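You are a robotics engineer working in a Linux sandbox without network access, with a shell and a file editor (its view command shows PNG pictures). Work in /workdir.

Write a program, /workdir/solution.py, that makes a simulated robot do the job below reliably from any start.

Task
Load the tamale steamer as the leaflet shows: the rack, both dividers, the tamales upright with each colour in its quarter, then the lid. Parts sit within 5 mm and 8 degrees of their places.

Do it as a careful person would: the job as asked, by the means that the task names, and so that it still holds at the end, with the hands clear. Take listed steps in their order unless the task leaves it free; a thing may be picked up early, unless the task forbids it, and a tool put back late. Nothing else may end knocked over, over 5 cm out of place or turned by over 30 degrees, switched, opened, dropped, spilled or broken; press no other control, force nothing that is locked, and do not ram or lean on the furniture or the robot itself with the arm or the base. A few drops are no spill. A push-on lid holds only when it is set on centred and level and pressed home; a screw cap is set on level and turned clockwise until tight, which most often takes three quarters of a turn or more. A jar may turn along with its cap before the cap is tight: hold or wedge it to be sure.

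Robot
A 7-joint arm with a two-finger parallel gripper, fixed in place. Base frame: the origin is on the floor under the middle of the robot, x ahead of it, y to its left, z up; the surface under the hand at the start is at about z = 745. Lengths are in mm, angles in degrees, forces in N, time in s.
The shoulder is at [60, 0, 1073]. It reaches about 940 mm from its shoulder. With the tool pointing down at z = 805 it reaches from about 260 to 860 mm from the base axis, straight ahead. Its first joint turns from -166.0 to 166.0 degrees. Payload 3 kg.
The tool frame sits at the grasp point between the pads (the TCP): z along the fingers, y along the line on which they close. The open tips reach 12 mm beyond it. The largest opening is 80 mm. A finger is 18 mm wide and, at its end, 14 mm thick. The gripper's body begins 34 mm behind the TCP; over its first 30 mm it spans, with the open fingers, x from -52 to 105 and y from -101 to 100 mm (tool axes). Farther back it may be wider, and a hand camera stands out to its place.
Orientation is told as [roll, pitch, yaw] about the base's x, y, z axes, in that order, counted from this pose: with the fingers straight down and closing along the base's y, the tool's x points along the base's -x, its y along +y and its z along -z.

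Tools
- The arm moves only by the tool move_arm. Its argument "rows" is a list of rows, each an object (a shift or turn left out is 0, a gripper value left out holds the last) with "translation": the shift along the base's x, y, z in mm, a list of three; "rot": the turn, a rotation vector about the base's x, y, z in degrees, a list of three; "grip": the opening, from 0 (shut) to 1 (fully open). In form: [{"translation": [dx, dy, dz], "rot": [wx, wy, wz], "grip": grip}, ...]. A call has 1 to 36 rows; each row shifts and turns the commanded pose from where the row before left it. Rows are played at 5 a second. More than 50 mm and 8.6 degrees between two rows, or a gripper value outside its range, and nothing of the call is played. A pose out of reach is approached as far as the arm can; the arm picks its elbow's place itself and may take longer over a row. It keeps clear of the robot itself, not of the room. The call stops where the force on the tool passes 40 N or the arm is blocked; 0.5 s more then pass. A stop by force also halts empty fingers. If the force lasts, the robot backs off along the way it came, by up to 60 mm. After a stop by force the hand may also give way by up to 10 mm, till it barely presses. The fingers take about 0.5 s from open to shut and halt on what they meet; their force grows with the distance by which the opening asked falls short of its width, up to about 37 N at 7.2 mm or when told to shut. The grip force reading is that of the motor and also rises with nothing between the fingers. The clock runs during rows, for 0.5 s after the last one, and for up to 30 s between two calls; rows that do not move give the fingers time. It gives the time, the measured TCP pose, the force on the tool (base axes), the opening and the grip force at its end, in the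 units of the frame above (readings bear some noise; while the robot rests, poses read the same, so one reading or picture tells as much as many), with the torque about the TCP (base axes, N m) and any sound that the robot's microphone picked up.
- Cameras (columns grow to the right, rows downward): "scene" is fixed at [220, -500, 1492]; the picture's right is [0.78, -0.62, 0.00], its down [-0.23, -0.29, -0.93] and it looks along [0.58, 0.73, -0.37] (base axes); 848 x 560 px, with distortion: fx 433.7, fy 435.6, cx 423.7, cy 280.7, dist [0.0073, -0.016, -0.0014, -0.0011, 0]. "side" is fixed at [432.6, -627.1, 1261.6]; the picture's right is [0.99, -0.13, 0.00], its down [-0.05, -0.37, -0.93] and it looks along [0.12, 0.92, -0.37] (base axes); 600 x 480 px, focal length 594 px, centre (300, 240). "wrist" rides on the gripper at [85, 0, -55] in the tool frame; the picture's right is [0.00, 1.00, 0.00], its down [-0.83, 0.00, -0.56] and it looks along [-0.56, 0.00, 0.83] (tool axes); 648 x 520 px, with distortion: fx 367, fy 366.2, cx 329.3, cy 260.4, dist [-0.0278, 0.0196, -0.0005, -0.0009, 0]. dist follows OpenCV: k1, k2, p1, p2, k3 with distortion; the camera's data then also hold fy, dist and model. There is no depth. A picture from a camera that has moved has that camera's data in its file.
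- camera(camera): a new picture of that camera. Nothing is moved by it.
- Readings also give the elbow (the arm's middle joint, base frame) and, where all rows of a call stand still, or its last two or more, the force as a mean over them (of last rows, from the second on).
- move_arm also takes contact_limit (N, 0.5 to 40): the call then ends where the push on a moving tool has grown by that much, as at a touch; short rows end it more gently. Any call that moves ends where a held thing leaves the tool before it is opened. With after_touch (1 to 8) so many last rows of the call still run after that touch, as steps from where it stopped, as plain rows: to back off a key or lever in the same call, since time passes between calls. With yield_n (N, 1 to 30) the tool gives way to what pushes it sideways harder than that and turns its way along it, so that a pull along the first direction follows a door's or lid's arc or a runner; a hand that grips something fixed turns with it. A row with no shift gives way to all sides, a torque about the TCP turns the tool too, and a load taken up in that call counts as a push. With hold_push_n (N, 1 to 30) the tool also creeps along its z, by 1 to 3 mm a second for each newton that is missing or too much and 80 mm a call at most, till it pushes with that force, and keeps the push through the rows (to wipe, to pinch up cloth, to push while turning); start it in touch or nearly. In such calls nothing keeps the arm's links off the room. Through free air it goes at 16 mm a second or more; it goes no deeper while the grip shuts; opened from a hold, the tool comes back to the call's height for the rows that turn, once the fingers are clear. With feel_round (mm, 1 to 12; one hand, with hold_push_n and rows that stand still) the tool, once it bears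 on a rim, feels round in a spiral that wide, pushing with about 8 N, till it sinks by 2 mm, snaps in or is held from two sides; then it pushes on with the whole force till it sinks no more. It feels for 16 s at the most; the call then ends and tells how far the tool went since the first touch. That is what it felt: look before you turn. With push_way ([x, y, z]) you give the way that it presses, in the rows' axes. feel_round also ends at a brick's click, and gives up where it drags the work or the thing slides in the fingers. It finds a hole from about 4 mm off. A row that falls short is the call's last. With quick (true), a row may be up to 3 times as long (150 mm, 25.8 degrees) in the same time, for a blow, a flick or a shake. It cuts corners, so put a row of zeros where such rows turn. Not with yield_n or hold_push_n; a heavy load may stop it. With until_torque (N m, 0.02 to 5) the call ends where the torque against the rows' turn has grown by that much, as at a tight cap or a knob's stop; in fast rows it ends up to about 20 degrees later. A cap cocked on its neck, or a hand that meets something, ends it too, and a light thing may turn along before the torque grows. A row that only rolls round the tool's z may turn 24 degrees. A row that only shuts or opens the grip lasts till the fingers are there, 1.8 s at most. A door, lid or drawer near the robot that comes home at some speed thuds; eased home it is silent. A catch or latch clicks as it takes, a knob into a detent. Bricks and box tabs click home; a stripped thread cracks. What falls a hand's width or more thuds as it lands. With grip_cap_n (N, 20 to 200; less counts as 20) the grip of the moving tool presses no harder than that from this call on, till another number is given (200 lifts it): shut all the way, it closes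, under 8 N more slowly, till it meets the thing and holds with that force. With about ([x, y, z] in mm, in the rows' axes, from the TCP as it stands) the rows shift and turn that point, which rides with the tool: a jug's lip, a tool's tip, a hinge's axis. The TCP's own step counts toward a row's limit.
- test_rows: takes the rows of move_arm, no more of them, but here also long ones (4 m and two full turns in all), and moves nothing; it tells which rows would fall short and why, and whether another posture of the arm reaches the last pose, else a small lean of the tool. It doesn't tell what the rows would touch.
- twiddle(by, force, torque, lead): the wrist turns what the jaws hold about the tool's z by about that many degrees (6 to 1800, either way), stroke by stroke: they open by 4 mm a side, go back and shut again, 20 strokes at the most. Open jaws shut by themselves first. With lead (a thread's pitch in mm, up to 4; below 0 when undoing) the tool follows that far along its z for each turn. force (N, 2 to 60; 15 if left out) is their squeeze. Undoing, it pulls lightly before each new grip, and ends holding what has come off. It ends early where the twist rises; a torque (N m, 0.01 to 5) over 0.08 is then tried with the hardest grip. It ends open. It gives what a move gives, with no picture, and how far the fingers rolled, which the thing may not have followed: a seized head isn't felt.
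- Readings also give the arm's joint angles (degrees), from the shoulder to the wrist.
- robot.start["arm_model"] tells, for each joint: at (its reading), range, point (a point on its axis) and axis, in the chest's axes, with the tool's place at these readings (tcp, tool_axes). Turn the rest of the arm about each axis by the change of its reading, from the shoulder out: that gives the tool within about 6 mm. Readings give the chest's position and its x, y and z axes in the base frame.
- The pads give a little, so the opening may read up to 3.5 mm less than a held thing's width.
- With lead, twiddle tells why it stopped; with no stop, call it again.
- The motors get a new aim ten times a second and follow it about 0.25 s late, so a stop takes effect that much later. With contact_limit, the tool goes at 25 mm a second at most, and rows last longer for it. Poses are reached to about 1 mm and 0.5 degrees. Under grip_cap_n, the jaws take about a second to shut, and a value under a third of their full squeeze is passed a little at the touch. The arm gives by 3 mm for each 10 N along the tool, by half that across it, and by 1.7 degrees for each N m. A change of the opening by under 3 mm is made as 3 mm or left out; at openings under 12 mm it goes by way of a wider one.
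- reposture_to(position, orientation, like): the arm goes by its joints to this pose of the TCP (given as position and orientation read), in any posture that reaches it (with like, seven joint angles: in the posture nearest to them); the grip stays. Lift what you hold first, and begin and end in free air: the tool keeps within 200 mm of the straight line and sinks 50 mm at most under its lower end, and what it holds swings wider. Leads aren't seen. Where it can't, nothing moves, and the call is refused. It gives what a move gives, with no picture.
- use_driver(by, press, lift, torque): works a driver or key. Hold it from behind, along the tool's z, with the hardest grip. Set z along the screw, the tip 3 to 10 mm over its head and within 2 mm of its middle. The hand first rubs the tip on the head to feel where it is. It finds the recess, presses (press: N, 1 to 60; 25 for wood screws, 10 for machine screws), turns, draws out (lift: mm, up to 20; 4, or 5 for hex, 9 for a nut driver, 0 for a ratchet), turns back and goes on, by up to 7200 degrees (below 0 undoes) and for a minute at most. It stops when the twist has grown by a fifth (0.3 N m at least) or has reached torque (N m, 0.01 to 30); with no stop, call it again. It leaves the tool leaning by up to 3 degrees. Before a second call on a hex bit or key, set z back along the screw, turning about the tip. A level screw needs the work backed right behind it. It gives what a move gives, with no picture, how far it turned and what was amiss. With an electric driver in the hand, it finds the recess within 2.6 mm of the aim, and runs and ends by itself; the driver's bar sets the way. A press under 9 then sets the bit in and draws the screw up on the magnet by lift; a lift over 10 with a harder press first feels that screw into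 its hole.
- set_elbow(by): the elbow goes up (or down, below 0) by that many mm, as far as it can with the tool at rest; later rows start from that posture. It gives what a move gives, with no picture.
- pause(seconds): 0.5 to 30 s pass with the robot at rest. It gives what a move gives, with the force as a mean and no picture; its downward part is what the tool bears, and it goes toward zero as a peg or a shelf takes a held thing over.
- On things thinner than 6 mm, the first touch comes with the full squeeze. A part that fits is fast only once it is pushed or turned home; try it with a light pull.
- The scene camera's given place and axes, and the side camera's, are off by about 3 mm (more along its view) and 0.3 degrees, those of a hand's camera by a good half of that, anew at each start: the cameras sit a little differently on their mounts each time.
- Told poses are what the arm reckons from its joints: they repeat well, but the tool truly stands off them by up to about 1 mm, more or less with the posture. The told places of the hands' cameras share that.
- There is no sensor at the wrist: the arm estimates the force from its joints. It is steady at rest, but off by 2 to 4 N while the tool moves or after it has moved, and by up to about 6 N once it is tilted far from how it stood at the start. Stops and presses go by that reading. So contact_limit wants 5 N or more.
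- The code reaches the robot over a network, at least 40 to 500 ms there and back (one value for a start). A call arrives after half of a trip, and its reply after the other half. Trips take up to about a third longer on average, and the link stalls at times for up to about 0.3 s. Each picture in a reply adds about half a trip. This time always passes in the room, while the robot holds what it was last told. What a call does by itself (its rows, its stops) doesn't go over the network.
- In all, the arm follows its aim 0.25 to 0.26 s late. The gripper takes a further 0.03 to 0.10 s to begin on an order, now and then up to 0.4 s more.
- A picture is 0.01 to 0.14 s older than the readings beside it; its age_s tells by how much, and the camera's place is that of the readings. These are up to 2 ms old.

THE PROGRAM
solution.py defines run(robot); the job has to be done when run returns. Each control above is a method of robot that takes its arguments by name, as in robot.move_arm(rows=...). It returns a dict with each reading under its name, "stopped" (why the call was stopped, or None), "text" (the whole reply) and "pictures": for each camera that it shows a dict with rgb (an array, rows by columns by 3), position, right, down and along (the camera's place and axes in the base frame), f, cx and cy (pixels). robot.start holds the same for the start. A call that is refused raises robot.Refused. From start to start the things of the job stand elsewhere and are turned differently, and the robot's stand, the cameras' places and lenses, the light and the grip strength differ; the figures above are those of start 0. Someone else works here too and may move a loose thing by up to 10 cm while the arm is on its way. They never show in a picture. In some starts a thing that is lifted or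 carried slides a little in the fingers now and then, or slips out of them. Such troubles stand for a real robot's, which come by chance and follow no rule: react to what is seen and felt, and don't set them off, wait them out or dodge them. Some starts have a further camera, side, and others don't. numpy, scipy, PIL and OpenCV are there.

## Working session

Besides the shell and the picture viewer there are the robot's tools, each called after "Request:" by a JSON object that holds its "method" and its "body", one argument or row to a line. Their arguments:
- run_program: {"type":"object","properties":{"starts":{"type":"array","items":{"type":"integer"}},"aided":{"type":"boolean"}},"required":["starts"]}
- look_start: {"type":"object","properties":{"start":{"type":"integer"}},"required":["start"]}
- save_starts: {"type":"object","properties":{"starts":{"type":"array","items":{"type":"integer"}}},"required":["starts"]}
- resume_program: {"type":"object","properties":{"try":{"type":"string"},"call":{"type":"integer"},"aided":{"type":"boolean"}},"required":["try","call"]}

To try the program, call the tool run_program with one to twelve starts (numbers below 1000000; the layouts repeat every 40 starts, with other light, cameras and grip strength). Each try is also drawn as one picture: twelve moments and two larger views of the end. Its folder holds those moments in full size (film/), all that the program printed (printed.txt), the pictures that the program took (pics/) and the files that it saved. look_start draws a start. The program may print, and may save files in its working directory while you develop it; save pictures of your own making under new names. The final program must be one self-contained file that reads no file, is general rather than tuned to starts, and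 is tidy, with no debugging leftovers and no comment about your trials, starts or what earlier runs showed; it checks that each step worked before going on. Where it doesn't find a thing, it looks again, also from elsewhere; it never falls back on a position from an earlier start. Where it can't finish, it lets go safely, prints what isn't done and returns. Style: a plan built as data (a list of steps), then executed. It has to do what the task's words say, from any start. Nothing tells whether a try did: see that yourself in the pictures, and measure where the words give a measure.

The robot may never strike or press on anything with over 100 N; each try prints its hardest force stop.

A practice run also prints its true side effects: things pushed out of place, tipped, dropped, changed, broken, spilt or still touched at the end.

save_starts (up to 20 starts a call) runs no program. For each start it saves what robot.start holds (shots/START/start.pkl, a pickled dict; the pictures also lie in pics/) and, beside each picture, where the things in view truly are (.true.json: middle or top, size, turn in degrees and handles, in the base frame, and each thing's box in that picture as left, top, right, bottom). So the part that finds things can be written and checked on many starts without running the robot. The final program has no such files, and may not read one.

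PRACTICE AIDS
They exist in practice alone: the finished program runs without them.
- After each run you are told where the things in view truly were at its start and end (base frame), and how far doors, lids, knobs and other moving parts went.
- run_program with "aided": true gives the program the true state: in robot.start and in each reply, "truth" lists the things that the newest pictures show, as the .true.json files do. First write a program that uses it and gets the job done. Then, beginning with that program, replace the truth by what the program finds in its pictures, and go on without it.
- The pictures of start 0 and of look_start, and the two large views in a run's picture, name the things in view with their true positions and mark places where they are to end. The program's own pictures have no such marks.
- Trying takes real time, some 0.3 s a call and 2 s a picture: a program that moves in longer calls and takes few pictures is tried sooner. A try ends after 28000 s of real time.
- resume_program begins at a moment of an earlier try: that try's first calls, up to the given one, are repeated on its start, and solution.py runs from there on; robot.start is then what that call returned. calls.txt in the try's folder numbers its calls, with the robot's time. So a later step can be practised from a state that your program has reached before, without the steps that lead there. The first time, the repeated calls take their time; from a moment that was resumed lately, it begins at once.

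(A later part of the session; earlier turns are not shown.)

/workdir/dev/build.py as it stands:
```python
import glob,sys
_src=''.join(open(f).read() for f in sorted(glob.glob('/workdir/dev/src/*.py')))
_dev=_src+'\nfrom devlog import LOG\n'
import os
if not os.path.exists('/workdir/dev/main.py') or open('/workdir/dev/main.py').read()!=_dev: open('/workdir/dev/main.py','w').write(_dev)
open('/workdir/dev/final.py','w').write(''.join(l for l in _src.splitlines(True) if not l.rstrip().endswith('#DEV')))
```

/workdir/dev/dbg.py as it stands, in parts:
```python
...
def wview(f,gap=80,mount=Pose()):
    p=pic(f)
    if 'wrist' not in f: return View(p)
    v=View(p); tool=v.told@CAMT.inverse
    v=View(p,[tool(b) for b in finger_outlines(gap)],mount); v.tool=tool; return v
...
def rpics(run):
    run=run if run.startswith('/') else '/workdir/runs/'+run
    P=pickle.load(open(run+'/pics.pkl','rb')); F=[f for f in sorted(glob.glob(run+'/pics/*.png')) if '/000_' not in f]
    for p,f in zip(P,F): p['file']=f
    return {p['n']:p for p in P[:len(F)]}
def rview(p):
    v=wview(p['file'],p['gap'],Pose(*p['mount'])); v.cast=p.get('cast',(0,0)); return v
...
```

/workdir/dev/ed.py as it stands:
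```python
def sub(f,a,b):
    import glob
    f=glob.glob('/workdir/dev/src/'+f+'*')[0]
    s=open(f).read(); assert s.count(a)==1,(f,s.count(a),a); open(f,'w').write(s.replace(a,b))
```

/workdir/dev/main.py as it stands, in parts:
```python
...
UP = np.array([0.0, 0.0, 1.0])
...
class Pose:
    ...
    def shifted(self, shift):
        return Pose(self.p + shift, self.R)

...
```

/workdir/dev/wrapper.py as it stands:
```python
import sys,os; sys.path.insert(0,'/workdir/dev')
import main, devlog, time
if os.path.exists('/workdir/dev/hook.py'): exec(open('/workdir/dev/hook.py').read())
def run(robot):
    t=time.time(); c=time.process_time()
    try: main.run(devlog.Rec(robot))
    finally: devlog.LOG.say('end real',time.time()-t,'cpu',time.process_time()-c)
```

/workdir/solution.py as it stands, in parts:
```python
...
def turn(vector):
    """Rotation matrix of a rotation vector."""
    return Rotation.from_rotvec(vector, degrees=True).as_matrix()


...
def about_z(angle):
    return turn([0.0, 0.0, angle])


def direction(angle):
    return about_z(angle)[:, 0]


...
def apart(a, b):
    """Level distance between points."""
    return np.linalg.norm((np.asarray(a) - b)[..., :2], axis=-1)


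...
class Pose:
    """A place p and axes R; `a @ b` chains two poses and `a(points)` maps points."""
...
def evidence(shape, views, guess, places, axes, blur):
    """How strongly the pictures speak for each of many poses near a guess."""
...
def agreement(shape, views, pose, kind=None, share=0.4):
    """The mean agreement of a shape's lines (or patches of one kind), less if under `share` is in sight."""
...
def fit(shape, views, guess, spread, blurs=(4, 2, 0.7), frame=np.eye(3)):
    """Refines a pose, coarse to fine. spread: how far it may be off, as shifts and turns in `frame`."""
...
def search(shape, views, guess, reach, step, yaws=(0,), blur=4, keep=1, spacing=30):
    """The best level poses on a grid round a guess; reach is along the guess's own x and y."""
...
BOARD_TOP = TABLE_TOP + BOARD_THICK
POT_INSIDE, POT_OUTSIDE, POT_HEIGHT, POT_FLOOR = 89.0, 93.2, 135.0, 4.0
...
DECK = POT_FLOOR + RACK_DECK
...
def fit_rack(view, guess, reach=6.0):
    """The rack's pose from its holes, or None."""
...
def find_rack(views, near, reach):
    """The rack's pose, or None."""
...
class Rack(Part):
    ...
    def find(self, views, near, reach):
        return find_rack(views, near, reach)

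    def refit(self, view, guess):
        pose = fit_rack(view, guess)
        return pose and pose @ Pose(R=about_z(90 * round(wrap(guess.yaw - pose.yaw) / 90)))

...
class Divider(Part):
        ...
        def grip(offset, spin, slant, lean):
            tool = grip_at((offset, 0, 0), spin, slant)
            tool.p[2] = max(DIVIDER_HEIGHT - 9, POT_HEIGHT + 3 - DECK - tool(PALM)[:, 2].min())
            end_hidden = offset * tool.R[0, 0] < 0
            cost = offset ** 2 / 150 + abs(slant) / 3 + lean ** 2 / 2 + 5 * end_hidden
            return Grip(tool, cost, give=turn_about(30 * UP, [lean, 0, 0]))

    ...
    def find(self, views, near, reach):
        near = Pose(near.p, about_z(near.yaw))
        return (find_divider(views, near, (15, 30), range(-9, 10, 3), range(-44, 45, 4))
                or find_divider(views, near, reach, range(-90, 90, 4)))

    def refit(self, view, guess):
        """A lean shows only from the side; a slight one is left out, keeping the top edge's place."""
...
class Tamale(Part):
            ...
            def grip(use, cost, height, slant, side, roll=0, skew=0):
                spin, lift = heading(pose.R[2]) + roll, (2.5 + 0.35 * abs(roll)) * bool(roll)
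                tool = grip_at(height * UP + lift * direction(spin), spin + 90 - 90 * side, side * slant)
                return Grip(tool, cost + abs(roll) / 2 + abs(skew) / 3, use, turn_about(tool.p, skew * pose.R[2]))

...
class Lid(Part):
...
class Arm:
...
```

View /workdir/runs/031_start227/pics/070_wrist.png

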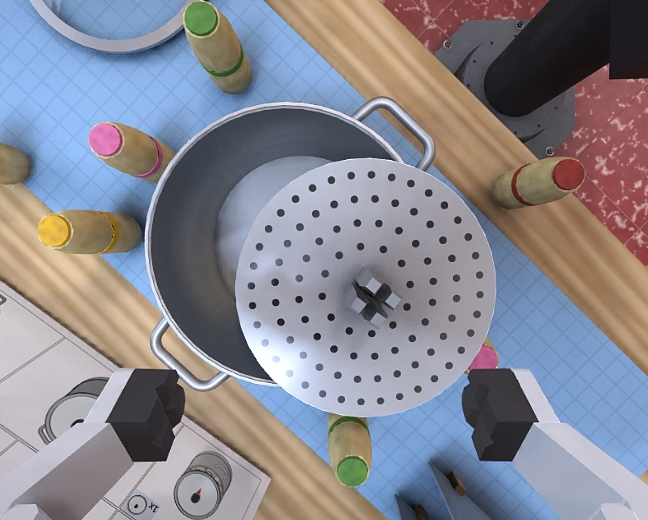

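```bash
cd /workdir/dev && cat > e4.py <<'EOF'
from ed import sub
sub('35','''def find_leaflet(views, board):''','''def perches(shape, view, near):
    """The likeliest poses of a round part that rests on other things near a place, raised or tilted."""
    tilts = [np.zeros(3)] + [size * direction(way) for size in (20, 40) for way in range(0, 360, 45)]
    guesses = [search(shape, [view], Pose((*near.p[:2], BOARD_TOP + height), turn(tilt)), (110, 110), 10)[0]
               for height in np.linspace(0, POT_HEIGHT, 7) for tilt in tilts]
    return ranked(shape, [view], [fit(shape, [view], guess, (6, 6, 12, 8, 8, 0)) for guess in ranked(shape, [view], guesses, 4)[:8]])


def find_leaflet(views, board):''')
sub('35','''def best_fit(shape, views, guesses, spread, least, **keywords):
    """The best of the refined guesses, or None if even that agrees too little with the pictures."""
    poses = [fit(shape, views, guess, spread, **keywords) for guess in guesses]
    best = max(poses, key=lambda pose: evidence(shape, views, pose, pose.p[None], pose.R[None], 0.7)[0])
''','''def ranked(shape, views, poses, blur=0.7):
    """The poses, with those first that the pictures speak for most."""
    return sorted(poses, key=lambda pose: -evidence(shape, views, pose, pose.p[None], pose.R[None], blur)[0])


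def best_fit(shape, views, guesses, spread, least, **keywords):
    """The best of the refined guesses, or None if even that agrees too little with the pictures."""
    best = ranked(shape, views, [fit(shape, views, guess, spread, **keywords) for guess in guesses])[0]
''')
sub('35','''    guesses.sort(key=lambda guess: -evidence(divider_shape, views, guess, guess.p[None], guess.R[None], 2)[0])
    spread = (2, 2, 0, 2 * any(leans), 0, 1.2)
    return best_fit(divider_shape, views, guesses[:4], spread, 0.35, blurs=(2, 0.7), frame=near.R)
''','''    spread = (2, 2, 0, 2 * any(leans), 0, 1.2)
    return best_fit(divider_shape, views, ranked(divider_shape, views, guesses, 2)[:4], spread, 0.35, blurs=(2, 0.7), frame=near.R)
''')
sub('35','''        guess = max(guesses, key=lambda g: evidence(shape, [view], g, g.p[None], g.R[None], 2)[0])
''','''        guess = ranked(shape, [view], guesses, 2)[0]
''')
sub('45','''    def sits(self, pose):
        """Whether a pose in the pot's frame''','''    def find_again(self, view, near):
        """The pose of a part that has been moved or dropped near a place, or None."""
        return self.refit(view, near) or self.find([view], near, (130, 130))

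    def sits(self, pose):
        """Whether a pose in the pot's frame''')
sub('45','''        return find_rack(views, near, reach)

''','''        return find_rack(views, near, reach)

    def find_again(self, view, near):
        return super().find_again(view, near) or next(
            filter(None, (fit_rack(view, guess) for guess in perches(rack_shape, view, near))), None)

''')
sub('45','''        return find_lid(views, near, reach)

''','''        return find_lid(views, near, reach)

    def find_again(self, view, near):
        return super().find_again(view, near) or next(
            (pose for pose in perches(lid_shape, view, near) if lid_shows([view], pose)), None)

''')
sub('35','''def find_lid(views, near, reach):
    guesses = search(lid_shape, views, near, reach, 8, keep=3, spacing=60)
    lid = best_fit(lid_shape, views, guesses, (4, 4, 3, 1.5, 1.5, 0), 0.55)
    return lid if lid and max(agreement(lid_shape, [view], lid, "dark") for view in views) > 0.5 else None
''','''def lid_shows(views, pose):
    """Whether both the lid's edges and its dark knob are seen at this pose."""
    return all(max(agreement(lid_shape, [view], pose, kind) for view in views) > 0.55 for kind in (None, "dark"))


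def find_lid(views, near, reach):
    guesses = search(lid_shape, views, near, reach, 8, keep=3, spacing=60)
    lid = best_fit(lid_shape, views, guesses, (4, 4, 3, 1.5, 1.5, 0), 0)
    return lid if lid and lid_shows(views, lid) else None
''')
sub('60','''                part.pose = part.refit(view, near) or part.find([view], near, (130, 130))
''','''                part.pose = part.find_again(view, near)
''')
sub('60','''            if part.pose and part is not self.arm.held and (part is self.lid or not part.loaded):
''','''            if part.pose and part is not self.arm.held:
''')
sub('60','''        """Takes the pot's place and turn from straight above, unless the lid hides it; returns the picture."""
        if self.lid.loaded:
''','''        """Takes the pot's place and turn from straight above, unless its rim is covered; returns the picture."""
        if any(part.pose and apart(part.pose.p, self.pot.p) < 150 and part.pose.p[2] > self.pot.p[2] + DECK
               for part in (self.rack, self.lid)):
''')
EOF
python3 e4.py && cat > t12.py <<'EOF'
from dbg import *
import time
v=wview('/workdir/runs/031_start227/pics/070_wrist.png'); t=time.time()
r=Rack('rack',Pose()); q=r.find_again(v,Pose((490,440,758))); print(q((0,0,36)),q.tilt,q.yaw,time.time()-t)
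for g in perches(rack_shape,v,Pose((490,440,758))): print(g((0,0,36)),g.tilt)
l=Lid('lid',Pose()); l.board=Pose((534,406,754),about_z(-45)); print(l.find_again(v,Pose((520,410,881))))
EOF
python3 t12.py
cat > hook.py <<'EOF'
# forced drops of the rack and the lid on their way
import numpy as np
_follow = main.Arm.follow; left = {'rack': 2, 'lid': 3}; rng = []
def follow(self, poses):
    h = self.held
    if h and left.get(h.name) and len(poses) > 8 and main.apart(poses[0].p, poses[-1].p) > 100:
        if not rng: rng.append(np.random.default_rng(int(abs(self.pose.p[0]*1000+self.pose.p[1]*77))))
        left[h.name] -= 1
        d = np.array([main.apart(p.p, poses[-1].p) for p in poses]); want = rng[0].uniform(0, min(d[0], 260))
        k = int(np.argmin(abs(d - want)))
        _follow(self, poses[:k+1]); devlog.LOG.say('FORCED drop', h.name, d[k])
        self.held = None; self.grip(60); self.held = h; self.grip(0)
    return _follow(self, poses)
main.Arm.follow = follow
main.TRIES = 9
EOF
cp wrapper.py ../solution.py
```

```text
[485.86 438.45 904.1 ] 0.08557328692914437 -38.79569883791995 4.252044677734375
[493.37 428.26 902.38] 18.064937512173266
[485.27 438.22 904.15] 0.7547282889787816
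[493.72 429.   902.27] 17.551688527844085
[535.02 409.97 912.72] 0.8170311597370737
[534.89 409.78 912.69] 0.5137721228751544
[535.21 409.55 912.65] 0.6995571717158421
[534.96 409.35 912.51] 0.37072997823945697
[550.39 343.88 867.2 ] 42.766023176914416
<main.Pose object at 0x7fe4728c0530>
```

```bash
cd /workdir/dev && cat > t13.py <<'EOF'
from dbg import *
v=wview('/workdir/runs/031_start227/pics/070_wrist.png')
l=Lid('lid',Pose()); l.board=Pose((534,406,754),about_z(-45)); n=Pose((520,410,881))
for q in (l.refit(v,n), l.find([v],n,(130,130)), *perches(lid_shape,v,n)[:3]):
    print(q and (q.p,q.tilt,agreement(lid_shape,[v],q),agreement(lid_shape,[v],q,'dark')))
T=[];F=[]
for run in sorted(glob.glob('/workdir/runs/02[0-6]_start*')):
    if not os.path.exists(run+'/pics.pkl'): continue
    try: P=rpics(run)
    except Exception: continue
    last=None
    for k,p in sorted(P.items()):
        for f in p.get('fits',[]):
            if f['name']=='lid' and f['pose'] and f['tag'] in('hover','check'):
                v=rview(p); q=Pose(*f['pose']); T.append((round(agreement(lid_shape,[v],q,'dark'),2),round(agreement(lid_shape,[v],q),2),f['tag'],run[14:],k))
            if f['name']=='pot' and f['pose'] and not p['held'] and not any(g['name']=='lid' for g in p['fits']): last=(p,Pose(*f['pose']))
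    if last:
        v=rview(last[0]); q=l.refit(v,last[1].shifted(127.5*UP))
        F.append((round(agreement(lid_shape,[v],q,'dark'),2),round(agreement(lid_shape,[v],q),2)) if q else (0,0))
print(len(T),sorted(T)[:8]); print(sorted(T,key=lambda t:t[1])[:6]); print(len(F),sum(f[1]>0 for f in F),sorted(F)[-12:])
EOF
python3 t13.py
```

```text
None
(array([486.25, 438.11, 886.84]), np.float64(0.8168686669663068), np.float64(0.5799110422272699), np.float32(0.57898))
(array([555.75, 331.6 , 783.67]), np.float64(42.844076367954145), np.float64(0.41663899867892135), np.float32(0.7897056))
(array([549.4 , 333.99, 790.07]), np.float64(42.88388124227037), np.float64(0.4017925823230503), np.float32(0.88955355))
(array([609.1 , 447.14, 797.89]), np.float64(37.212426090021346), np.float64(0.39957211345265364), np.float32(0.8228839))
104 [(np.float32(0.62), np.float64(0.73), 'hover', '026_start69', 352), (np.float32(0.63), np.float64(0.66), 'hover', '023_start45', 285), (np.float32(0.64), np.float64(1.21), 'check', '026_start71', 344), (np.float32(0.68), np.float64(0.58), 'hover', '024_start67', 332), (np.float32(0.68), np.float64(1.23), 'check', '022_start32', 327), (np.float32(0.71), np.float64(1.27), 'check', '026_start130', 380), (np.float32(0.73), np.float64(1.09), 'hover', '023_start60', 391), (np.float32(0.75), np.float64(0.92), 'hover', '022_start18', 341)]
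[(np.float32(1.0), np.float64(0.54), 'hover', '026_start79', 287), (np.float32(0.87), np.float64(0.57), 'hover', '023_start37', 285), (np.float32(1.0), np.float64(0.58), 'hover', '022_start33', 284), (np.float32(0.68), np.float64(0.58), 'hover', '024_start67', 332), (np.float32(1.0), np.float64(0.59), 'hover', '026_start70', 287), (np.float32(1.0), np.float64(0.6), 'hover', '026_start75', 329)]
62 0 [(0, 0), (0, 0), (0, 0), (0, 0), (0, 0), (0, 0), (0, 0), (0, 0), (0, 0), (0, 0), (0, 0), (0, 0)]
```

```bash
cd /workdir/dev && python3 - <<'EOF'
from ed import sub
sub('35','''    return all(max(agreement(lid_shape, [view], pose, kind) for view in views) > 0.55 for kind in (None, "dark"))
''','''    return all(max(agreement(lid_shape, [view], pose, kind) for view in views) > least
               for kind, least in ((None, 0.55), ("dark", 0.5)))
''')
EOF
python3 build.py
```

```text
(no output)
```

Request:
{"method": "run_program", "body": {
  "starts": [36,37,38,39,0,3,5,7,9,25],
  "aided": true
}}

```text
start 36: the program ran to its end; ended at 763 s after 345 calls; force stops 0; side effects: steamer rack on the floor; picture: runs/032_start36/film.png
truly, at the start (base frame, mm): small tamale pot middle [476.0, 22.0, 821.0], turned 98.0 degrees; steamer rack middle [386.0, 382.0, 786.0], turned 125.0 degrees; lower divider middle [590.0, 345.0, 799.0], turned -90.0 degrees; upper divider middle [640.0, 345.0, 799.0], turned -90.0 degrees; frozen green tamale middle [551.0, 175.0, 804.0], turned -90.0 degrees; frozen green tamale middle [443.0, -169.0, 804.0], turned 89.0 degrees; frozen red tamale middle [373.0, 172.0, 804.0], turned 92.0 degrees; frozen red tamale middle [649.0, 210.0, 804.0], turned 105.0 degrees; frozen pink tamale middle [513.0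, -130.0, 804.0], turned -110.0 degrees; frozen pink tamale middle [479.0, 175.0, 804.0], turned -90.0 degrees; frozen yellow tamale middle [294.0, -197.0, 763.0], turned 87.0 degrees; frozen yellow tamale middle [637.0, -160.0, 804.0], turned -116.0 degrees; glass steamer lid middle [486.0, -338.0, 777.0], turned 177.0 degrees; blue board middle [515.0, 10.0, 760.0], turned -90.0 degrees
truly, at the end (base frame, mm): small tamale pot middle [476.0, 23.0, 821.0], turned 98.0 degrees; steamer rack middle [633.0, 1053.0, 38.0], turned 122.0 degrees; lower divider middle [590.0, 345.0, 799.0], turned -90.0 degrees; upper divider middle [640.0, 345.0, 799.0], turned -90.0 degrees; frozen green tamale middle [551.0, 175.0, 804.0], turned -90.0 degrees; frozen green tamale middle [443.0, -169.0, 804.0], turned 89.0 degrees; frozen red tamale middle [307.0, 179.0, 764.0], turned 90.0 degrees; frozen red tamale middle [649.0, 210.0, 804.0], turned 105.0 degrees; frozen pink tamale middle [513.0, -130.0, 804.0], turned -110.0 degrees; frozen pink tamale middle [480.0, 172.0, 804.0], turned -91.0 degrees; frozen yellow tamale middle [294.0, -197.0, 763.0], turned 87.0 degrees; frozen yellow tamale middle [637.0, -160.0, 804.0], turned -116.0 degrees; glass steamer lid middle [486.0, -338.0, 777.0], turned 177.0 degrees
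put the rack in: the rack slipped out of the fingers
put the rack in: the rack slipped out of the fingers
put the rack in: the rack is not in sight
put the rack in: the rack is not in sight
put the rack in: the rack is not in sight
put the rack in: the rack is not in sight
put the rack in: the rack is not in sight
put the rack in: the rack is not in sight
put the rack in: the rack is not in sight
Not done: put the rack in; put the lower divider in; put the upper divider in; centre the rack and the dividers; stand the first green tamale in; stand the second green tamale in; stand the first red tamale in; stand the second red tamale in; stand the first pink tamale in; stand the second pink tamale in; stand the first yellow tamale in; stand the second yellow tamale in; check all the tamales; put the lid on

start 37: the program ran to its end; ended at 711 s after 357 calls; force stops 0; side effects: none; picture: runs/032_start37/film.png
truly, at the start (base frame, mm): small tamale pot middle [615.0, -140.0, 821.0], turned -90.0 degrees; steamer rack middle [538.0, 292.0, 786.0], turned -152.0 degrees; lower divider middle [690.0, 195.0, 799.0], turned -90.0 degrees; upper divider middle [740.0, 195.0, 799.0], turned -90.0 degrees; frozen green tamale middle [681.0, 3.0, 804.0], turned 121.0 degrees; frozen green tamale middle [648.0, -285.0, 804.0], turned -74.0 degrees; frozen red tamale middle [518.0, -9.0, 804.0], turned -75.0 degrees; frozen red tamale middle [618.0, 129.0, 804.0], turned 150.0 degrees; frozen pink tamale middle [476.0, -392.0, 804.0], turned -144.0 degrees; frozen pink tamale middle [583.0, 55.0, 804.0], turned -104.0 degrees; frozen yellow tamale middle [509.0, -325.0, 804.0], turned -58.0 degrees; frozen yellow tamale middle [746.0, -281.0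, 804.0], turned -69.0 degrees; glass steamer lid middle [615.0, -465.0, 777.0], turned -90.0 degrees
truly, at the end (base frame, mm): small tamale pot middle [615.0, -140.0, 821.0], turned -90.0 degrees; steamer rack middle [614.0, -139.0, 794.0], turned 179.0 degrees; lower divider middle [614.0, -139.0, 827.0], turned -90.0 degrees; upper divider middle [614.0, -140.0, 827.0], turned 180.0 degrees; frozen green tamale middle [639.0, -195.0, 832.0], turned -170.0 degrees; frozen green tamale middle [670.0, -162.0, 832.0], turned -32.0 degrees; frozen red tamale middle [670.0, -116.0, 832.0], turned 27.0 degrees; frozen red tamale middle [638.0, -85.0, 832.0], turned -105.0 degrees; frozen pink tamale middle [559.0, -116.0, 832.0], turned -135.0 degrees; frozen pink tamale middle [592.0, -84.0, 832.0], turned -126.0 degrees; frozen yellow tamale middle [560.0, -163.0, 832.0], turned -4.0 degrees; frozen yellow tamale middle [591.0, -196.0, 832.0], turned 35.0 degrees; glass steamer lid middle [615.0, -140.0, 905.0], turned -90.0 degrees; blue board middle [615.0, -140.0, 760.0], turned -90.0 degrees; steamer leaflet middle [909.0, -126.0, 878.0], turned -91.0 degrees
put the rack in: the rack slipped out of the fingers
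put the rack in: the rack slipped out of the fingers
put the lid on: the lid slipped out of the fingers
The steamer is loaded.

start 38: the program ran to its end; ended at 170 s after 110 calls; force stops 0; side effects: none; picture: runs/032_start38/film.png
truly, at the start (base frame, mm): small tamale pot middle [428.0, 300.0, 821.0], turned -45.0 degrees; steamer rack middle [111.0, 532.0, 790.0], turned -110.0 degrees; lower divider middle [244.0, 590.0, 799.0], turned -45.0 degrees; upper divider middle [279.0, 626.0, 799.0], turned -45.0 degrees; frozen green tamale middle [372.0, 654.0, 795.0], turned 62.0 degrees; frozen green tamale middle [479.0, 174.0, 804.0], turned -48.0 degrees; frozen red tamale middle [172.0, 284.0, 795.0], turned -152.0 degrees; frozen red tamale middle [354.0, 491.0, 804.0], turned -106.0 degrees; frozen pink tamale middle [555.0, 221.0, 804.0], turned -139.0 degrees; frozen pink tamale middle [286.0, 392.0, 804.0], turned -45.0 degrees; frozen yellow tamale middle [426.0, 114.0, 804.0], turned 122.0 degrees; frozen yellow tamale middle [648.0, 258.0, 804.0], turned 77.0 degrees; glass steamer lid middle [573.0, 3.0, 777.0], turned 139.0 degrees
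truly, at the end (base frame, mm): small tamale pot middle [429.0, 300.0, 821.0], turned -45.0 degrees; steamer rack middle [264.0, 395.0, 801.0], turned -133.0 degrees; lower divider middle [244.0, 590.0, 799.0], turned -45.0 degrees; upper divider middle [279.0, 626.0, 799.0], turned -45.0 degrees; frozen green tamale middle [372.0, 654.0, 795.0], turned 62.0 degrees; frozen green tamale middle [479.0, 174.0, 804.0], turned -48.0 degrees; frozen red tamale middle [172.0, 284.0, 795.0], turned -152.0 degrees; frozen red tamale middle [354.0, 491.0, 804.0], turned -106.0 degrees; frozen pink tamale middle [555.0, 221.0, 804.0], turned -139.0 degrees; frozen pink tamale middle [298.0, 340.0, 772.0], turned 12.0 degrees; frozen yellow tamale middle [426.0, 114.0, 804.0], turned 122.0 degrees; frozen yellow tamale middle [648.0, 258.0, 804.0], turned 77.0 degrees; glass steamer lid middle [573.0, 3.0, 777.0], turned 139.0 degrees; blue board middle [428.0, 300.0, 760.0], turned -45.0 degrees; steamer leaflet middle [705.0, 459.0, 878.0], turned -45.0 degrees
put the rack in: the rack slipped out of the fingers
put the rack in: the rack slipped out of the fingers
put the rack in: the rack cannot be reached
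put the rack in: the rack cannot be reached
put the rack in: the rack cannot be reached
put the rack in: the rack cannot be reached
put the rack in: the rack cannot be reached
put the rack in: the rack cannot be reached
put the rack in: the rack cannot be reached
Not done: put the rack in; put the lower divider in; put the upper divider in; centre the rack and the dividers; stand the first green tamale in; stand the second green tamale in; stand the first red tamale in; stand the second red tamale in; stand the first pink tamale in; stand the second pink tamale in; stand the first yellow tamale in; stand the second yellow tamale in; check all the tamales; put the lid on

start 39: the program ran to its end; ended at 913 s after 530 calls; force stops 0; side effects: none; picture: runs/032_start39/film.png
truly, at the start (base frame, mm): small tamale pot middle [557.0, -193.0, 821.0], turned 108.0 degrees; steamer rack middle [547.0, 153.0, 790.0], turned 168.0 degrees; lower divider middle [692.0, 136.0, 799.0], turned -89.0 degrees; upper divider middle [742.0, 136.0, 799.0], turned -89.0 degrees; frozen green tamale middle [682.0, -6.0, 804.0], turned 17.0 degrees; frozen green tamale middle [492.0, -462.0, 804.0], turned -73.0 degrees; frozen red tamale middle [446.0, 6.0, 795.0], turned 76.0 degrees; frozen red tamale middle [744.0, 10.0, 804.0], turned -86.0 degrees; frozen pink tamale middle [658.0, -365.0, 804.0], turned -89.0 degrees; frozen pink tamale middle [583.0, -36.0, 804.0], turned -89.0 degrees; frozen yellow tamale middle [478.0, -387.0, 804.0], turned 90.0 degrees; frozen yellow tamale middle [730.0, -364.0, 804.0], turned -89.0 degrees; glass steamer lid middle [663.0, -522.0, 777.0], turned 82.0 degrees; blue board middle [620.0, -200.0, 760.0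], turned -89.0 degrees
truly, at the end (base frame, mm): small tamale pot middle [557.0, -193.0, 821.0], turned 108.0 degrees; steamer rack middle [557.0, -192.0, 794.0], turned -162.0 degrees; lower divider middle [557.0, -191.0, 827.0], turned -72.0 degrees; upper divider middle [557.0, -191.0, 827.0], turned -162.0 degrees; frozen green tamale middle [598.0, -238.0, 832.0], turned -1.0 degrees; frozen green tamale middle [618.0, -198.0, 832.0], turned -43.0 degrees; frozen red tamale middle [603.0, -152.0, 832.0], turned 148.0 degrees; frozen red tamale middle [562.0, -133.0, 832.0], turned -147.0 degrees; frozen pink tamale middle [519.0, -148.0, 832.0], turned -107.0 degrees; frozen pink tamale middle [616.0, -93.0, 772.0], turned -145.0 degrees; frozen yellow tamale middle [514.0, -233.0, 832.0], turned 133.0 degrees; frozen yellow tamale middle [551.0, -253.0, 832.0], turned -152.0 degrees; glass steamer lid middle [663.0, -522.0, 777.0], turned 82.0 degrees; blue board middle [620.0, -200.0, 760.0], turned -89.0 degrees; steamer leaflet middle [941.0, -96.0, 878.0], turned -76.0 degrees
put the rack in: the fingers missed the rack
put the rack in: the rack slipped out of the fingers
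put the rack in: the rack slipped out of the fingers
stand the second pink tamale in: the pink tamale cannot be reached
stand the second pink tamale in: the pink tamale cannot be reached
stand the second pink tamale in: the pink tamale cannot be reached
stand the second pink tamale in: the pink tamale cannot be reached
stand the second pink tamale in: the pink tamale cannot be reached
stand the second pink tamale in: the pink tamale cannot be reached
stand the second pink tamale in: the pink tamale cannot be reached
stand the second pink tamale in: the pink tamale cannot be reached
stand the second pink tamale in: the pink tamale cannot be reached
check all the tamales: the pink tamale cannot be reached
check all the tamales: the pink tamale cannot be reached
check all the tamales: the pink tamale cannot be reached
check all the tamales: the pink tamale cannot be reached
check all the tamales: the pink tamale cannot be reached
check all the tamales: the pink tamale cannot be reached
check all the tamales: the pink tamale cannot be reached
check all the tamales: the pink tamale cannot be reached
check all the tamales: the pink tamale cannot be reached
Not done: check all the tamales; put the lid on

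start 0: the program ran to its end; ended at 1287 s after 648 calls; force stops 0; side effects: none; picture: runs/032_start0/film.png
truly, at the start (base frame, mm): small tamale pot middle [578.0, 298.0, 821.0], turned -46.0 degrees; steamer rack middle [224.0, 553.0, 786.0], turned -149.0 degrees; lower divider middle [397.0, 590.0, 799.0], turned -46.0 degrees; upper divider middle [433.0, 625.0, 799.0], turned -46.0 degrees; frozen green tamale middle [488.0, 441.0, 804.0], turned -46.0 degrees; frozen green tamale middle [703.0, 161.0, 804.0], turned 26.0 degrees; frozen red tamale middle [334.0, 271.0, 795.0], turned 122.0 degrees; frozen red tamale middle [538.0, 533.0, 804.0], turned -134.0 degrees; frozen pink tamale middle [794.0, 244.0, 804.0], turned -45.0 degrees; frozen pink tamale middle [437.0, 391.0, 804.0], turned -46.0 degrees; frozen yellow tamale middle [602.0, 79.0, 804.0], turned 53.0 degrees; frozen yellow tamale middle [844.0, 217.0, 804.0], turned -42.0 degrees; glass steamer lid middle [806.0, 66.0, 777.0], turned -46.0 degrees; blue board middle [578.0, 298.0, 760.0], turned -46.0 degrees
truly, at the end (base frame, mm): small tamale pot middle [578.0, 298.0, 821.0], turned -45.0 degrees; steamer rack middle [578.0, 299.0, 794.0], turned -135.0 degrees; lower divider middle [578.0, 299.0, 827.0], turned -46.0 degrees; upper divider middle [577.0, 299.0, 827.0], turned -135.0 degrees; frozen green tamale middle [634.0, 320.0, 832.0], turned 4.0 degrees; frozen green tamale middle [633.0, 276.0, 832.0], turned 71.0 degrees; frozen red tamale middle [601.0, 354.0, 832.0], turned 93.0 degrees; frozen red tamale middle [557.0, 354.0, 832.0], turned -78.0 degrees; frozen pink tamale middle [523.0, 321.0, 832.0], turned 6.0 degrees; frozen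 pink tamale middle [522.0, 277.0, 832.0], turned 117.0 degrees; frozen yellow tamale middle [555.0, 242.0, 832.0], turned 55.0 degrees; frozen yellow tamale middle [600.0, 243.0, 832.0], turned 55.0 degrees; glass steamer lid middle [665.0, 185.0, 841.0], turned -10.0 degrees; blue board middle [578.0, 298.0, 760.0], turned -46.0 degrees; steamer leaflet middle [740.0, 615.0, 878.0], turned -60.0 degrees
put the rack in: the rack slipped out of the fingers
put the rack in: the rack slipped out of the fingers
stand the second green tamale in: the green tamale cannot be reached
stand the second green tamale in: the green tamale cannot be reached
stand the second green tamale in: the green tamale cannot be reached
stand the second green tamale in: the green tamale cannot be reached
stand the second green tamale in: the green tamale cannot be reached
stand the second green tamale in: the green tamale cannot be reached
stand the second green tamale in: the green tamale cannot be reached
stand the second green tamale in: the green tamale cannot be reached
stand the second green tamale in: the green tamale cannot be reached
stand the first red tamale in: the red tamale slipped out of the fingers
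stand the second pink tamale in: the pink tamale slipped out of the fingers
put the lid on: the lid slipped out of the fingers
put the lid on: the fingers missed the lid
put the lid on: the lid was not in its place
put the lid on: the lid was not found in its place
put the lid on: the lid was not in its place
put the lid on: the lid was not in its place
put the lid on: the lid was not in its place
put the lid on: the lid was not in its place
put the lid on: the lid was not in its place
Not done: put the lid on

start 3: the program ran to its end; ended at 1541 s after 737 calls; force stops 0; side effects: none; picture: runs/032_start3/film.png
truly, at the start (base frame, mm): small tamale pot middle [499.0, 300.0, 821.0], turned -45.0 degrees; steamer rack middle [158.0, 490.0, 786.0], turned 175.0 degrees; lower divider middle [315.0, 590.0, 799.0], turned -45.0 degrees; upper divider middle [350.0, 626.0, 799.0], turned -45.0 degrees; frozen green tamale middle [431.0, 463.0, 804.0], turned 67.0 degrees; frozen green tamale middle [839.0, 279.0, 764.0], turned 134.0 degrees; frozen red tamale middle [260.0, 295.0, 795.0], turned 159.0 degrees; frozen red tamale middle [461.0, 532.0, 804.0], turned 50.0 degrees; frozen pink tamale middle [561.0, 181.0, 804.0], turned 18.0 degrees; frozen pink tamale middle [356.0, 392.0, 804.0], turned -45.0 degrees; frozen yellow tamale middle [506.0, 112.0, 804.0], turned -77.0 degrees; frozen yellow tamale middle [692.0, 260.0, 804.0], turned -45.0 degrees; glass steamer lid middle [748.0, 71.0, 777.0], turned -134.0 degrees
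truly, at the end (base frame, mm): small tamale pot middle [499.0, 300.0, 821.0], turned -45.0 degrees; steamer rack middle [499.0, 302.0, 794.0], turned 135.0 degrees; lower divider middle [499.0, 302.0, 827.0], turned -45.0 degrees; upper divider middle [498.0, 301.0, 827.0], turned -135.0 degrees; frozen green tamale middle [554.0, 279.0, 832.0], turned 128.0 degrees; frozen green tamale middle [554.0, 324.0, 832.0], turned 84.0 degrees; frozen red tamale middle [520.0, 356.0, 832.0], turned -147.0 degrees; frozen red tamale middle [475.0, 358.0, 832.0], turned 156.0 degrees; frozen pink tamale middle [442.0, 279.0, 832.0], turned -34.0 degrees; frozen pink tamale middle [443.0, 323.0, 832.0], turned -48.0 degrees; frozen yellow tamale middle [477.0, 245.0, 832.0], turned -38.0 degrees; frozen yellow tamale middle [520.0, 244.0, 832.0], turned -10.0 degrees; glass steamer lid middle [597.0, 212.0, 845.0], turned -137.0 degrees
put the rack in: the rack slipped out of the fingers
stand the first green tamale in: the green tamale slipped out of the fingers
stand the second yellow tamale in: the yellow tamale slipped out of the fingers
stand the second yellow tamale in: the yellow tamale slipped out of the fingers
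put the lid on: the lid slipped out of the fingers
put the lid on: the lid slipped out of the fingers
put the lid on: the lid is not in sight
put the lid on: the lid is not in sight
put the lid on: the lid is not in sight
put the lid on: the lid is not in sight
put the lid on: the lid is not in sight
put the lid on: the lid is not in sight
put the lid on: the lid is not in sight
Not done: put the lid on

start 5: the program ran to its end; ended at 863 s after 367 calls; force stops 0; side effects: none; picture: runs/032_start5/film.png
truly, at the start (base frame, mm): small tamale pot middle [499.0, 371.0, 821.0], turned -45.0 degrees; steamer rack middle [161.0, 530.0, 786.0], turned 55.0 degrees; lower divider middle [315.0, 661.0, 799.0], turned -45.0 degrees; upper divider middle [350.0, 696.0, 799.0], turned -45.0 degrees; frozen green tamale middle [385.0, 523.0, 804.0], turned 104.0 degrees; frozen green tamale middle [607.0, 206.0, 804.0], turned 151.0 degrees; frozen red tamale middle [262.0, 421.0, 804.0], turned 90.0 degrees; frozen red tamale middle [441.0, 596.0, 804.0], turned 78.0 degrees; frozen pink tamale middle [641.0, 280.0, 804.0], turned -45.0 degrees; frozen pink tamale middle [301.0, 619.0, 804.0], turned 126.0 degrees; frozen yellow tamale middle [498.0, 171.0, 804.0], turned 132.0 degrees; frozen yellow tamale middle [758.0, 301.0, 804.0], turned 162.0 degrees; glass steamer lid middle [728.0, 141.0, 777.0], turned -45.0 degrees; blue board middle [499.0, 371.0, 760.0], turned -45.0 degrees
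truly, at the end (base frame, mm): small tamale pot middle [499.0, 371.0, 821.0], turned -45.0 degrees; steamer rack middle [325.0, 439.0, 790.0], turned 83.0 degrees; lower divider middle [317.0, 664.0, 799.0], turned -45.0 degrees; upper divider middle [350.0, 696.0, 799.0], turned -45.0 degrees; frozen green tamale middle [347.0, 568.0, 773.0], turned 28.0 degrees; frozen green tamale middle [607.0, 206.0, 804.0], turned 151.0 degrees; frozen red tamale middle [176.0, 385.0, 764.0], turned -109.0 degrees; frozen red tamale middle [441.0, 596.0, 804.0], turned 78.0 degrees; frozen pink tamale middle [641.0, 280.0, 804.0], turned -45.0 degrees; frozen pink tamale middle [299.0, 619.0, 804.0], turned 123.0 degrees; frozen yellow tamale middle [498.0, 171.0, 804.0], turned 132.0 degrees; frozen yellow tamale middle [758.0, 301.0, 804.0], turned 162.0 degrees; glass steamer lid middle [728.0, 141.0, 777.0], turned -45.0 degrees
put the rack in: the rack slipped out of the fingers
put the rack in: the rack is not in sight
put the rack in: the rack is not in sight
put the rack in: the rack is not in sight
put the rack in: the rack is not in sight
put the rack in: the rack is not in sight
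put the rack in: the rack is not in sight
put the rack in: the rack is not in sight
put the rack in: the rack is not in sight
Not done: put the rack in; put the lower divider in; put the upper divider in; centre the rack and the dividers; stand the first green tamale in; stand the second green tamale in; stand the first red tamale in; stand the second red tamale in; stand the first pink tamale in; stand the second pink tamale in; stand the first yellow tamale in; stand the second yellow tamale in; check all the tamales; put the lid on

start 7: the program ran to its end; ended at 380 s after 161 calls; force stops 0; side effects: none; picture: runs/032_start7/film.png
truly, at the start (base frame, mm): small tamale pot middle [615.0, -40.0, 821.0], turned -90.0 degrees; steamer rack middle [505.0, 343.0, 786.0], turned 140.0 degrees; lower divider middle [690.0, 295.0, 799.0], turned -90.0 degrees; upper divider middle [740.0, 295.0, 799.0], turned -90.0 degrees; frozen green tamale middle [646.0, 103.0, 804.0], turned 169.0 degrees; frozen green tamale middle [555.0, -200.0, 804.0], turned 93.0 degrees; frozen red tamale middle [416.0, 29.0, 795.0], turned -65.0 degrees; frozen red tamale middle [801.0, 251.0, 795.0], turned 100.0 degrees; frozen pink tamale middle [757.0, -293.0, 804.0], turned 49.0 degrees; frozen pink tamale middle [579.0, 125.0, 804.0], turned -90.0 degrees; frozen yellow tamale middle [484.0, -206.0, 804.0], turned -143.0 degrees; frozen yellow tamale middle [642.0, -168.0, 804.0], turned -111.0 degrees; glass steamer lid middle [593.0, -357.0, 777.0], turned 78.0 degrees; blue board middle [615.0, -40.0, 760.0], turned -90.0 degrees
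truly, at the end (base frame, mm): small tamale pot middle [615.0, -40.0, 821.0], turned -90.0 degrees; steamer rack middle [615.0, -40.0, 794.0], turned -180.0 degrees; lower divider middle [697.0, 199.0, 770.0], turned -79.0 degrees; upper divider middle [742.0, 295.0, 799.0], turned -89.0 degrees; frozen green tamale middle [646.0, 103.0, 804.0], turned 169.0 degrees; frozen green tamale middle [555.0, -200.0, 804.0], turned 93.0 degrees; frozen red tamale middle [416.0, 29.0, 795.0], turned -65.0 degrees; frozen red tamale middle [801.0, 251.0, 795.0], turned 100.0 degrees; frozen pink tamale middle [757.0, -293.0, 804.0], turned 49.0 degrees; frozen pink tamale middle [579.0, 125.0, 804.0], turned -90.0 degrees; frozen yellow tamale middle [484.0, -206.0, 804.0], turned -143.0 degrees; frozen yellow tamale middle [642.0, -168.0, 804.0], turned -111.0 degrees; glass steamer lid middle [593.0, -357.0, 777.0], turned 78.0 degrees; blue board middle [615.0, -40.0, 760.0], turned -90.0 degrees; steamer leaflet middle [960.0, -48.0, 878.0], turned -104.0 degrees
put the rack in: the rack slipped out of the fingers
put the rack in: the rack slipped out of the fingers
put the lower divider in: the lower divider slipped out of the fingers
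put the lower divider in: the lower divider cannot be reached
put the lower divider in: the lower divider cannot be reached
put the lower divider in: the lower divider cannot be reached
put the lower divider in: the lower divider cannot be reached
put the lower divider in: the lower divider cannot be reached
put the lower divider in: the lower divider cannot be reached
put the lower divider in: the lower divider cannot be reached
put the lower divider in: the lower divider cannot be reached
Not done: put the lower divider in; put the upper divider in; centre the rack and the dividers; stand the first green tamale in; stand the second green tamale in; stand the first red tamale in; stand the second red tamale in; stand the first pink tamale in; stand the second pink tamale in; stand the first yellow tamale in; stand the second yellow tamale in; check all the tamales; put the lid on

start 9: the program ran to its end; ended at 846 s after 430 calls; force stops 0; side effects: none; picture: runs/032_start9/film.png
truly, at the start (base frame, mm): small tamale pot middle [342.0, -568.0, 821.0], turned 47.0 degrees; steamer rack middle [513.0, -225.0, 790.0], turned 82.0 degrees; lower divider middle [626.0, -350.0, 799.0], turned -135.0 degrees; upper divider middle [661.0, -385.0, 799.0], turned -135.0 degrees; frozen green tamale middle [478.0, -442.0, 804.0], turned -135.0 degrees; frozen green tamale middle [77.0, -610.0, 804.0], turned -140.0 degrees; frozen red tamale middle [221.0, -368.0, 795.0], turned 87.0 degrees; frozen red tamale middle [663.0, -534.0, 795.0], turned -95.0 degrees; frozen pink tamale middle [215.0, -658.0, 804.0], turned 75.0 degrees; frozen pink tamale middle [407.0, -415.0, 804.0], turned -172.0 degrees; frozen yellow tamale middle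 [180.0, -486.0, 804.0], turned -155.0 degrees; frozen yellow tamale middle [296.0, -727.0, 804.0], turned -135.0 degrees; glass steamer lid middle [106.0, -764.0, 777.0], turned -135.0 degrees
truly, at the end (base frame, mm): small tamale pot middle [342.0, -568.0, 821.0], turned 47.0 degrees; steamer rack middle [341.0, -568.0, 794.0], turned 47.0 degrees; lower divider middle [341.0, -567.0, 827.0], turned -133.0 degrees; upper divider middle [342.0, -568.0, 827.0], turned 137.0 degrees; frozen green tamale middle [322.0, -624.0, 832.0], turned -73.0 degrees; frozen green tamale middle [366.0, -623.0, 832.0], turned -172.0 degrees; frozen red tamale middle [400.0, -589.0, 832.0], turned 98.0 degrees; frozen red tamale middle [397.0, -545.0, 832.0], turned -31.0 degrees; frozen pink tamale middle [319.0, -514.0, 832.0], turned 28.0 degrees; frozen pink tamale middle [361.0, -513.0, 832.0], turned 169.0 degrees; frozen yellow tamale middle [286.0, -547.0, 832.0], turned -150.0 degrees; frozen yellow tamale middle [289.0, -591.0, 832.0], turned -140.0 degrees; glass steamer lid middle [343.0, -569.0, 905.0], turned -151.0 degrees; blue board middle [336.0, -534.0, 760.0], turned -135.0 degrees; steamer leaflet middle [539.0, -844.0, 878.0], turned -127.0 degrees
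put the rack in: the rack slipped out of the fingers
put the rack in: the rack slipped out of the fingers
put the lid on: the lid slipped out of the fingers
put the lid on: the lid slipped out of the fingers
The steamer is loaded.

start 25: the program ran to its end; ended at 235 s after 125 calls; force stops 0; side effects: none; picture: runs/032_start25/film.png
truly, at the start (base frame, mm): small tamale pot middle [565.0, -90.0, 821.0], turned -90.0 degrees; steamer rack middle [413.0, 247.0, 786.0], turned -120.0 degrees; lower divider middle [640.0, 245.0, 799.0], turned -90.0 degrees; upper divider middle [690.0, 245.0, 799.0], turned -90.0 degrees; frozen green tamale middle [681.0, 46.0, 804.0], turned -94.0 degrees; frozen green tamale middle [424.0, -346.0, 804.0], turned 50.0 degrees; frozen red tamale middle [417.0, 87.0, 804.0], turned 179.0 degrees; frozen red tamale middle [690.0, 110.0, 804.0], turned -142.0 degrees; frozen pink tamale middle [601.0, -255.0, 804.0], turned -90.0 degrees; frozen pink tamale middle [528.0, 91.0, 804.0], turned 163.0 degrees; frozen yellow tamale middle [427.0, -254.0, 804.0], turned -145.0 degrees; frozen yellow tamale middle [532.0, -250.0, 804.0], turned -147.0 degrees; glass steamer lid middle [586.0, -436.0, 777.0], turned -175.0 degrees
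truly, at the end (base frame, mm): small tamale pot middle [565.0, -90.0, 821.0], turned -90.0 degrees; steamer rack middle [456.0, 80.0, 816.0], turned -75.0 degrees; lower divider middle [640.0, 245.0, 799.0], turned -90.0 degrees; upper divider middle [690.0, 245.0, 799.0], turned -90.0 degrees; frozen green tamale middle [681.0, 46.0, 804.0], turned -94.0 degrees; frozen green tamale middle [424.0, -346.0, 804.0], turned 50.0 degrees; frozen red tamale middle [347.0, 81.0, 763.0], turned 82.0 degrees; frozen red tamale middle [690.0, 110.0, 804.0], turned -142.0 degrees; frozen pink tamale middle [601.0, -255.0, 804.0], turned -90.0 degrees; frozen pink tamale middle [532.0, 93.0, 805.0], turned 163.0 degrees; frozen yellow tamale middle [427.0, -254.0, 804.0], turned -145.0 degrees; frozen yellow tamale middle [532.0, -250.0, 804.0], turned -147.0 degrees; glass steamer lid middle [586.0, -436.0, 777.0], turned -175.0 degrees; blue board middle [565.0, -90.0, 760.0], turned -90.0 degrees; steamer leaflet middle [867.0, -125.0, 878.0], turned -84.0 degrees
put the rack in: the rack slipped out of the fingers
put the rack in: the rack slipped out of the fingers
put the rack in: the rack cannot be reached
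put the rack in: the rack cannot be reached
put the rack in: the rack cannot be reached
put the rack in: the rack cannot be reached
put the rack in: the rack cannot be reached
put the rack in: the rack cannot be reached
put the rack in: the rack cannot be reached
Not done: put the rack in; put the lower divider in; put the upper divider in; centre the rack and the dividers; stand the first green tamale in; stand the second green tamale in; stand the first red tamale in; stand the second red tamale in; stand the first pink tamale in; stand the second pink tamale in; stand the first yellow tamale in; stand the second yellow tamale in; check all the tamales; put the lid on
```

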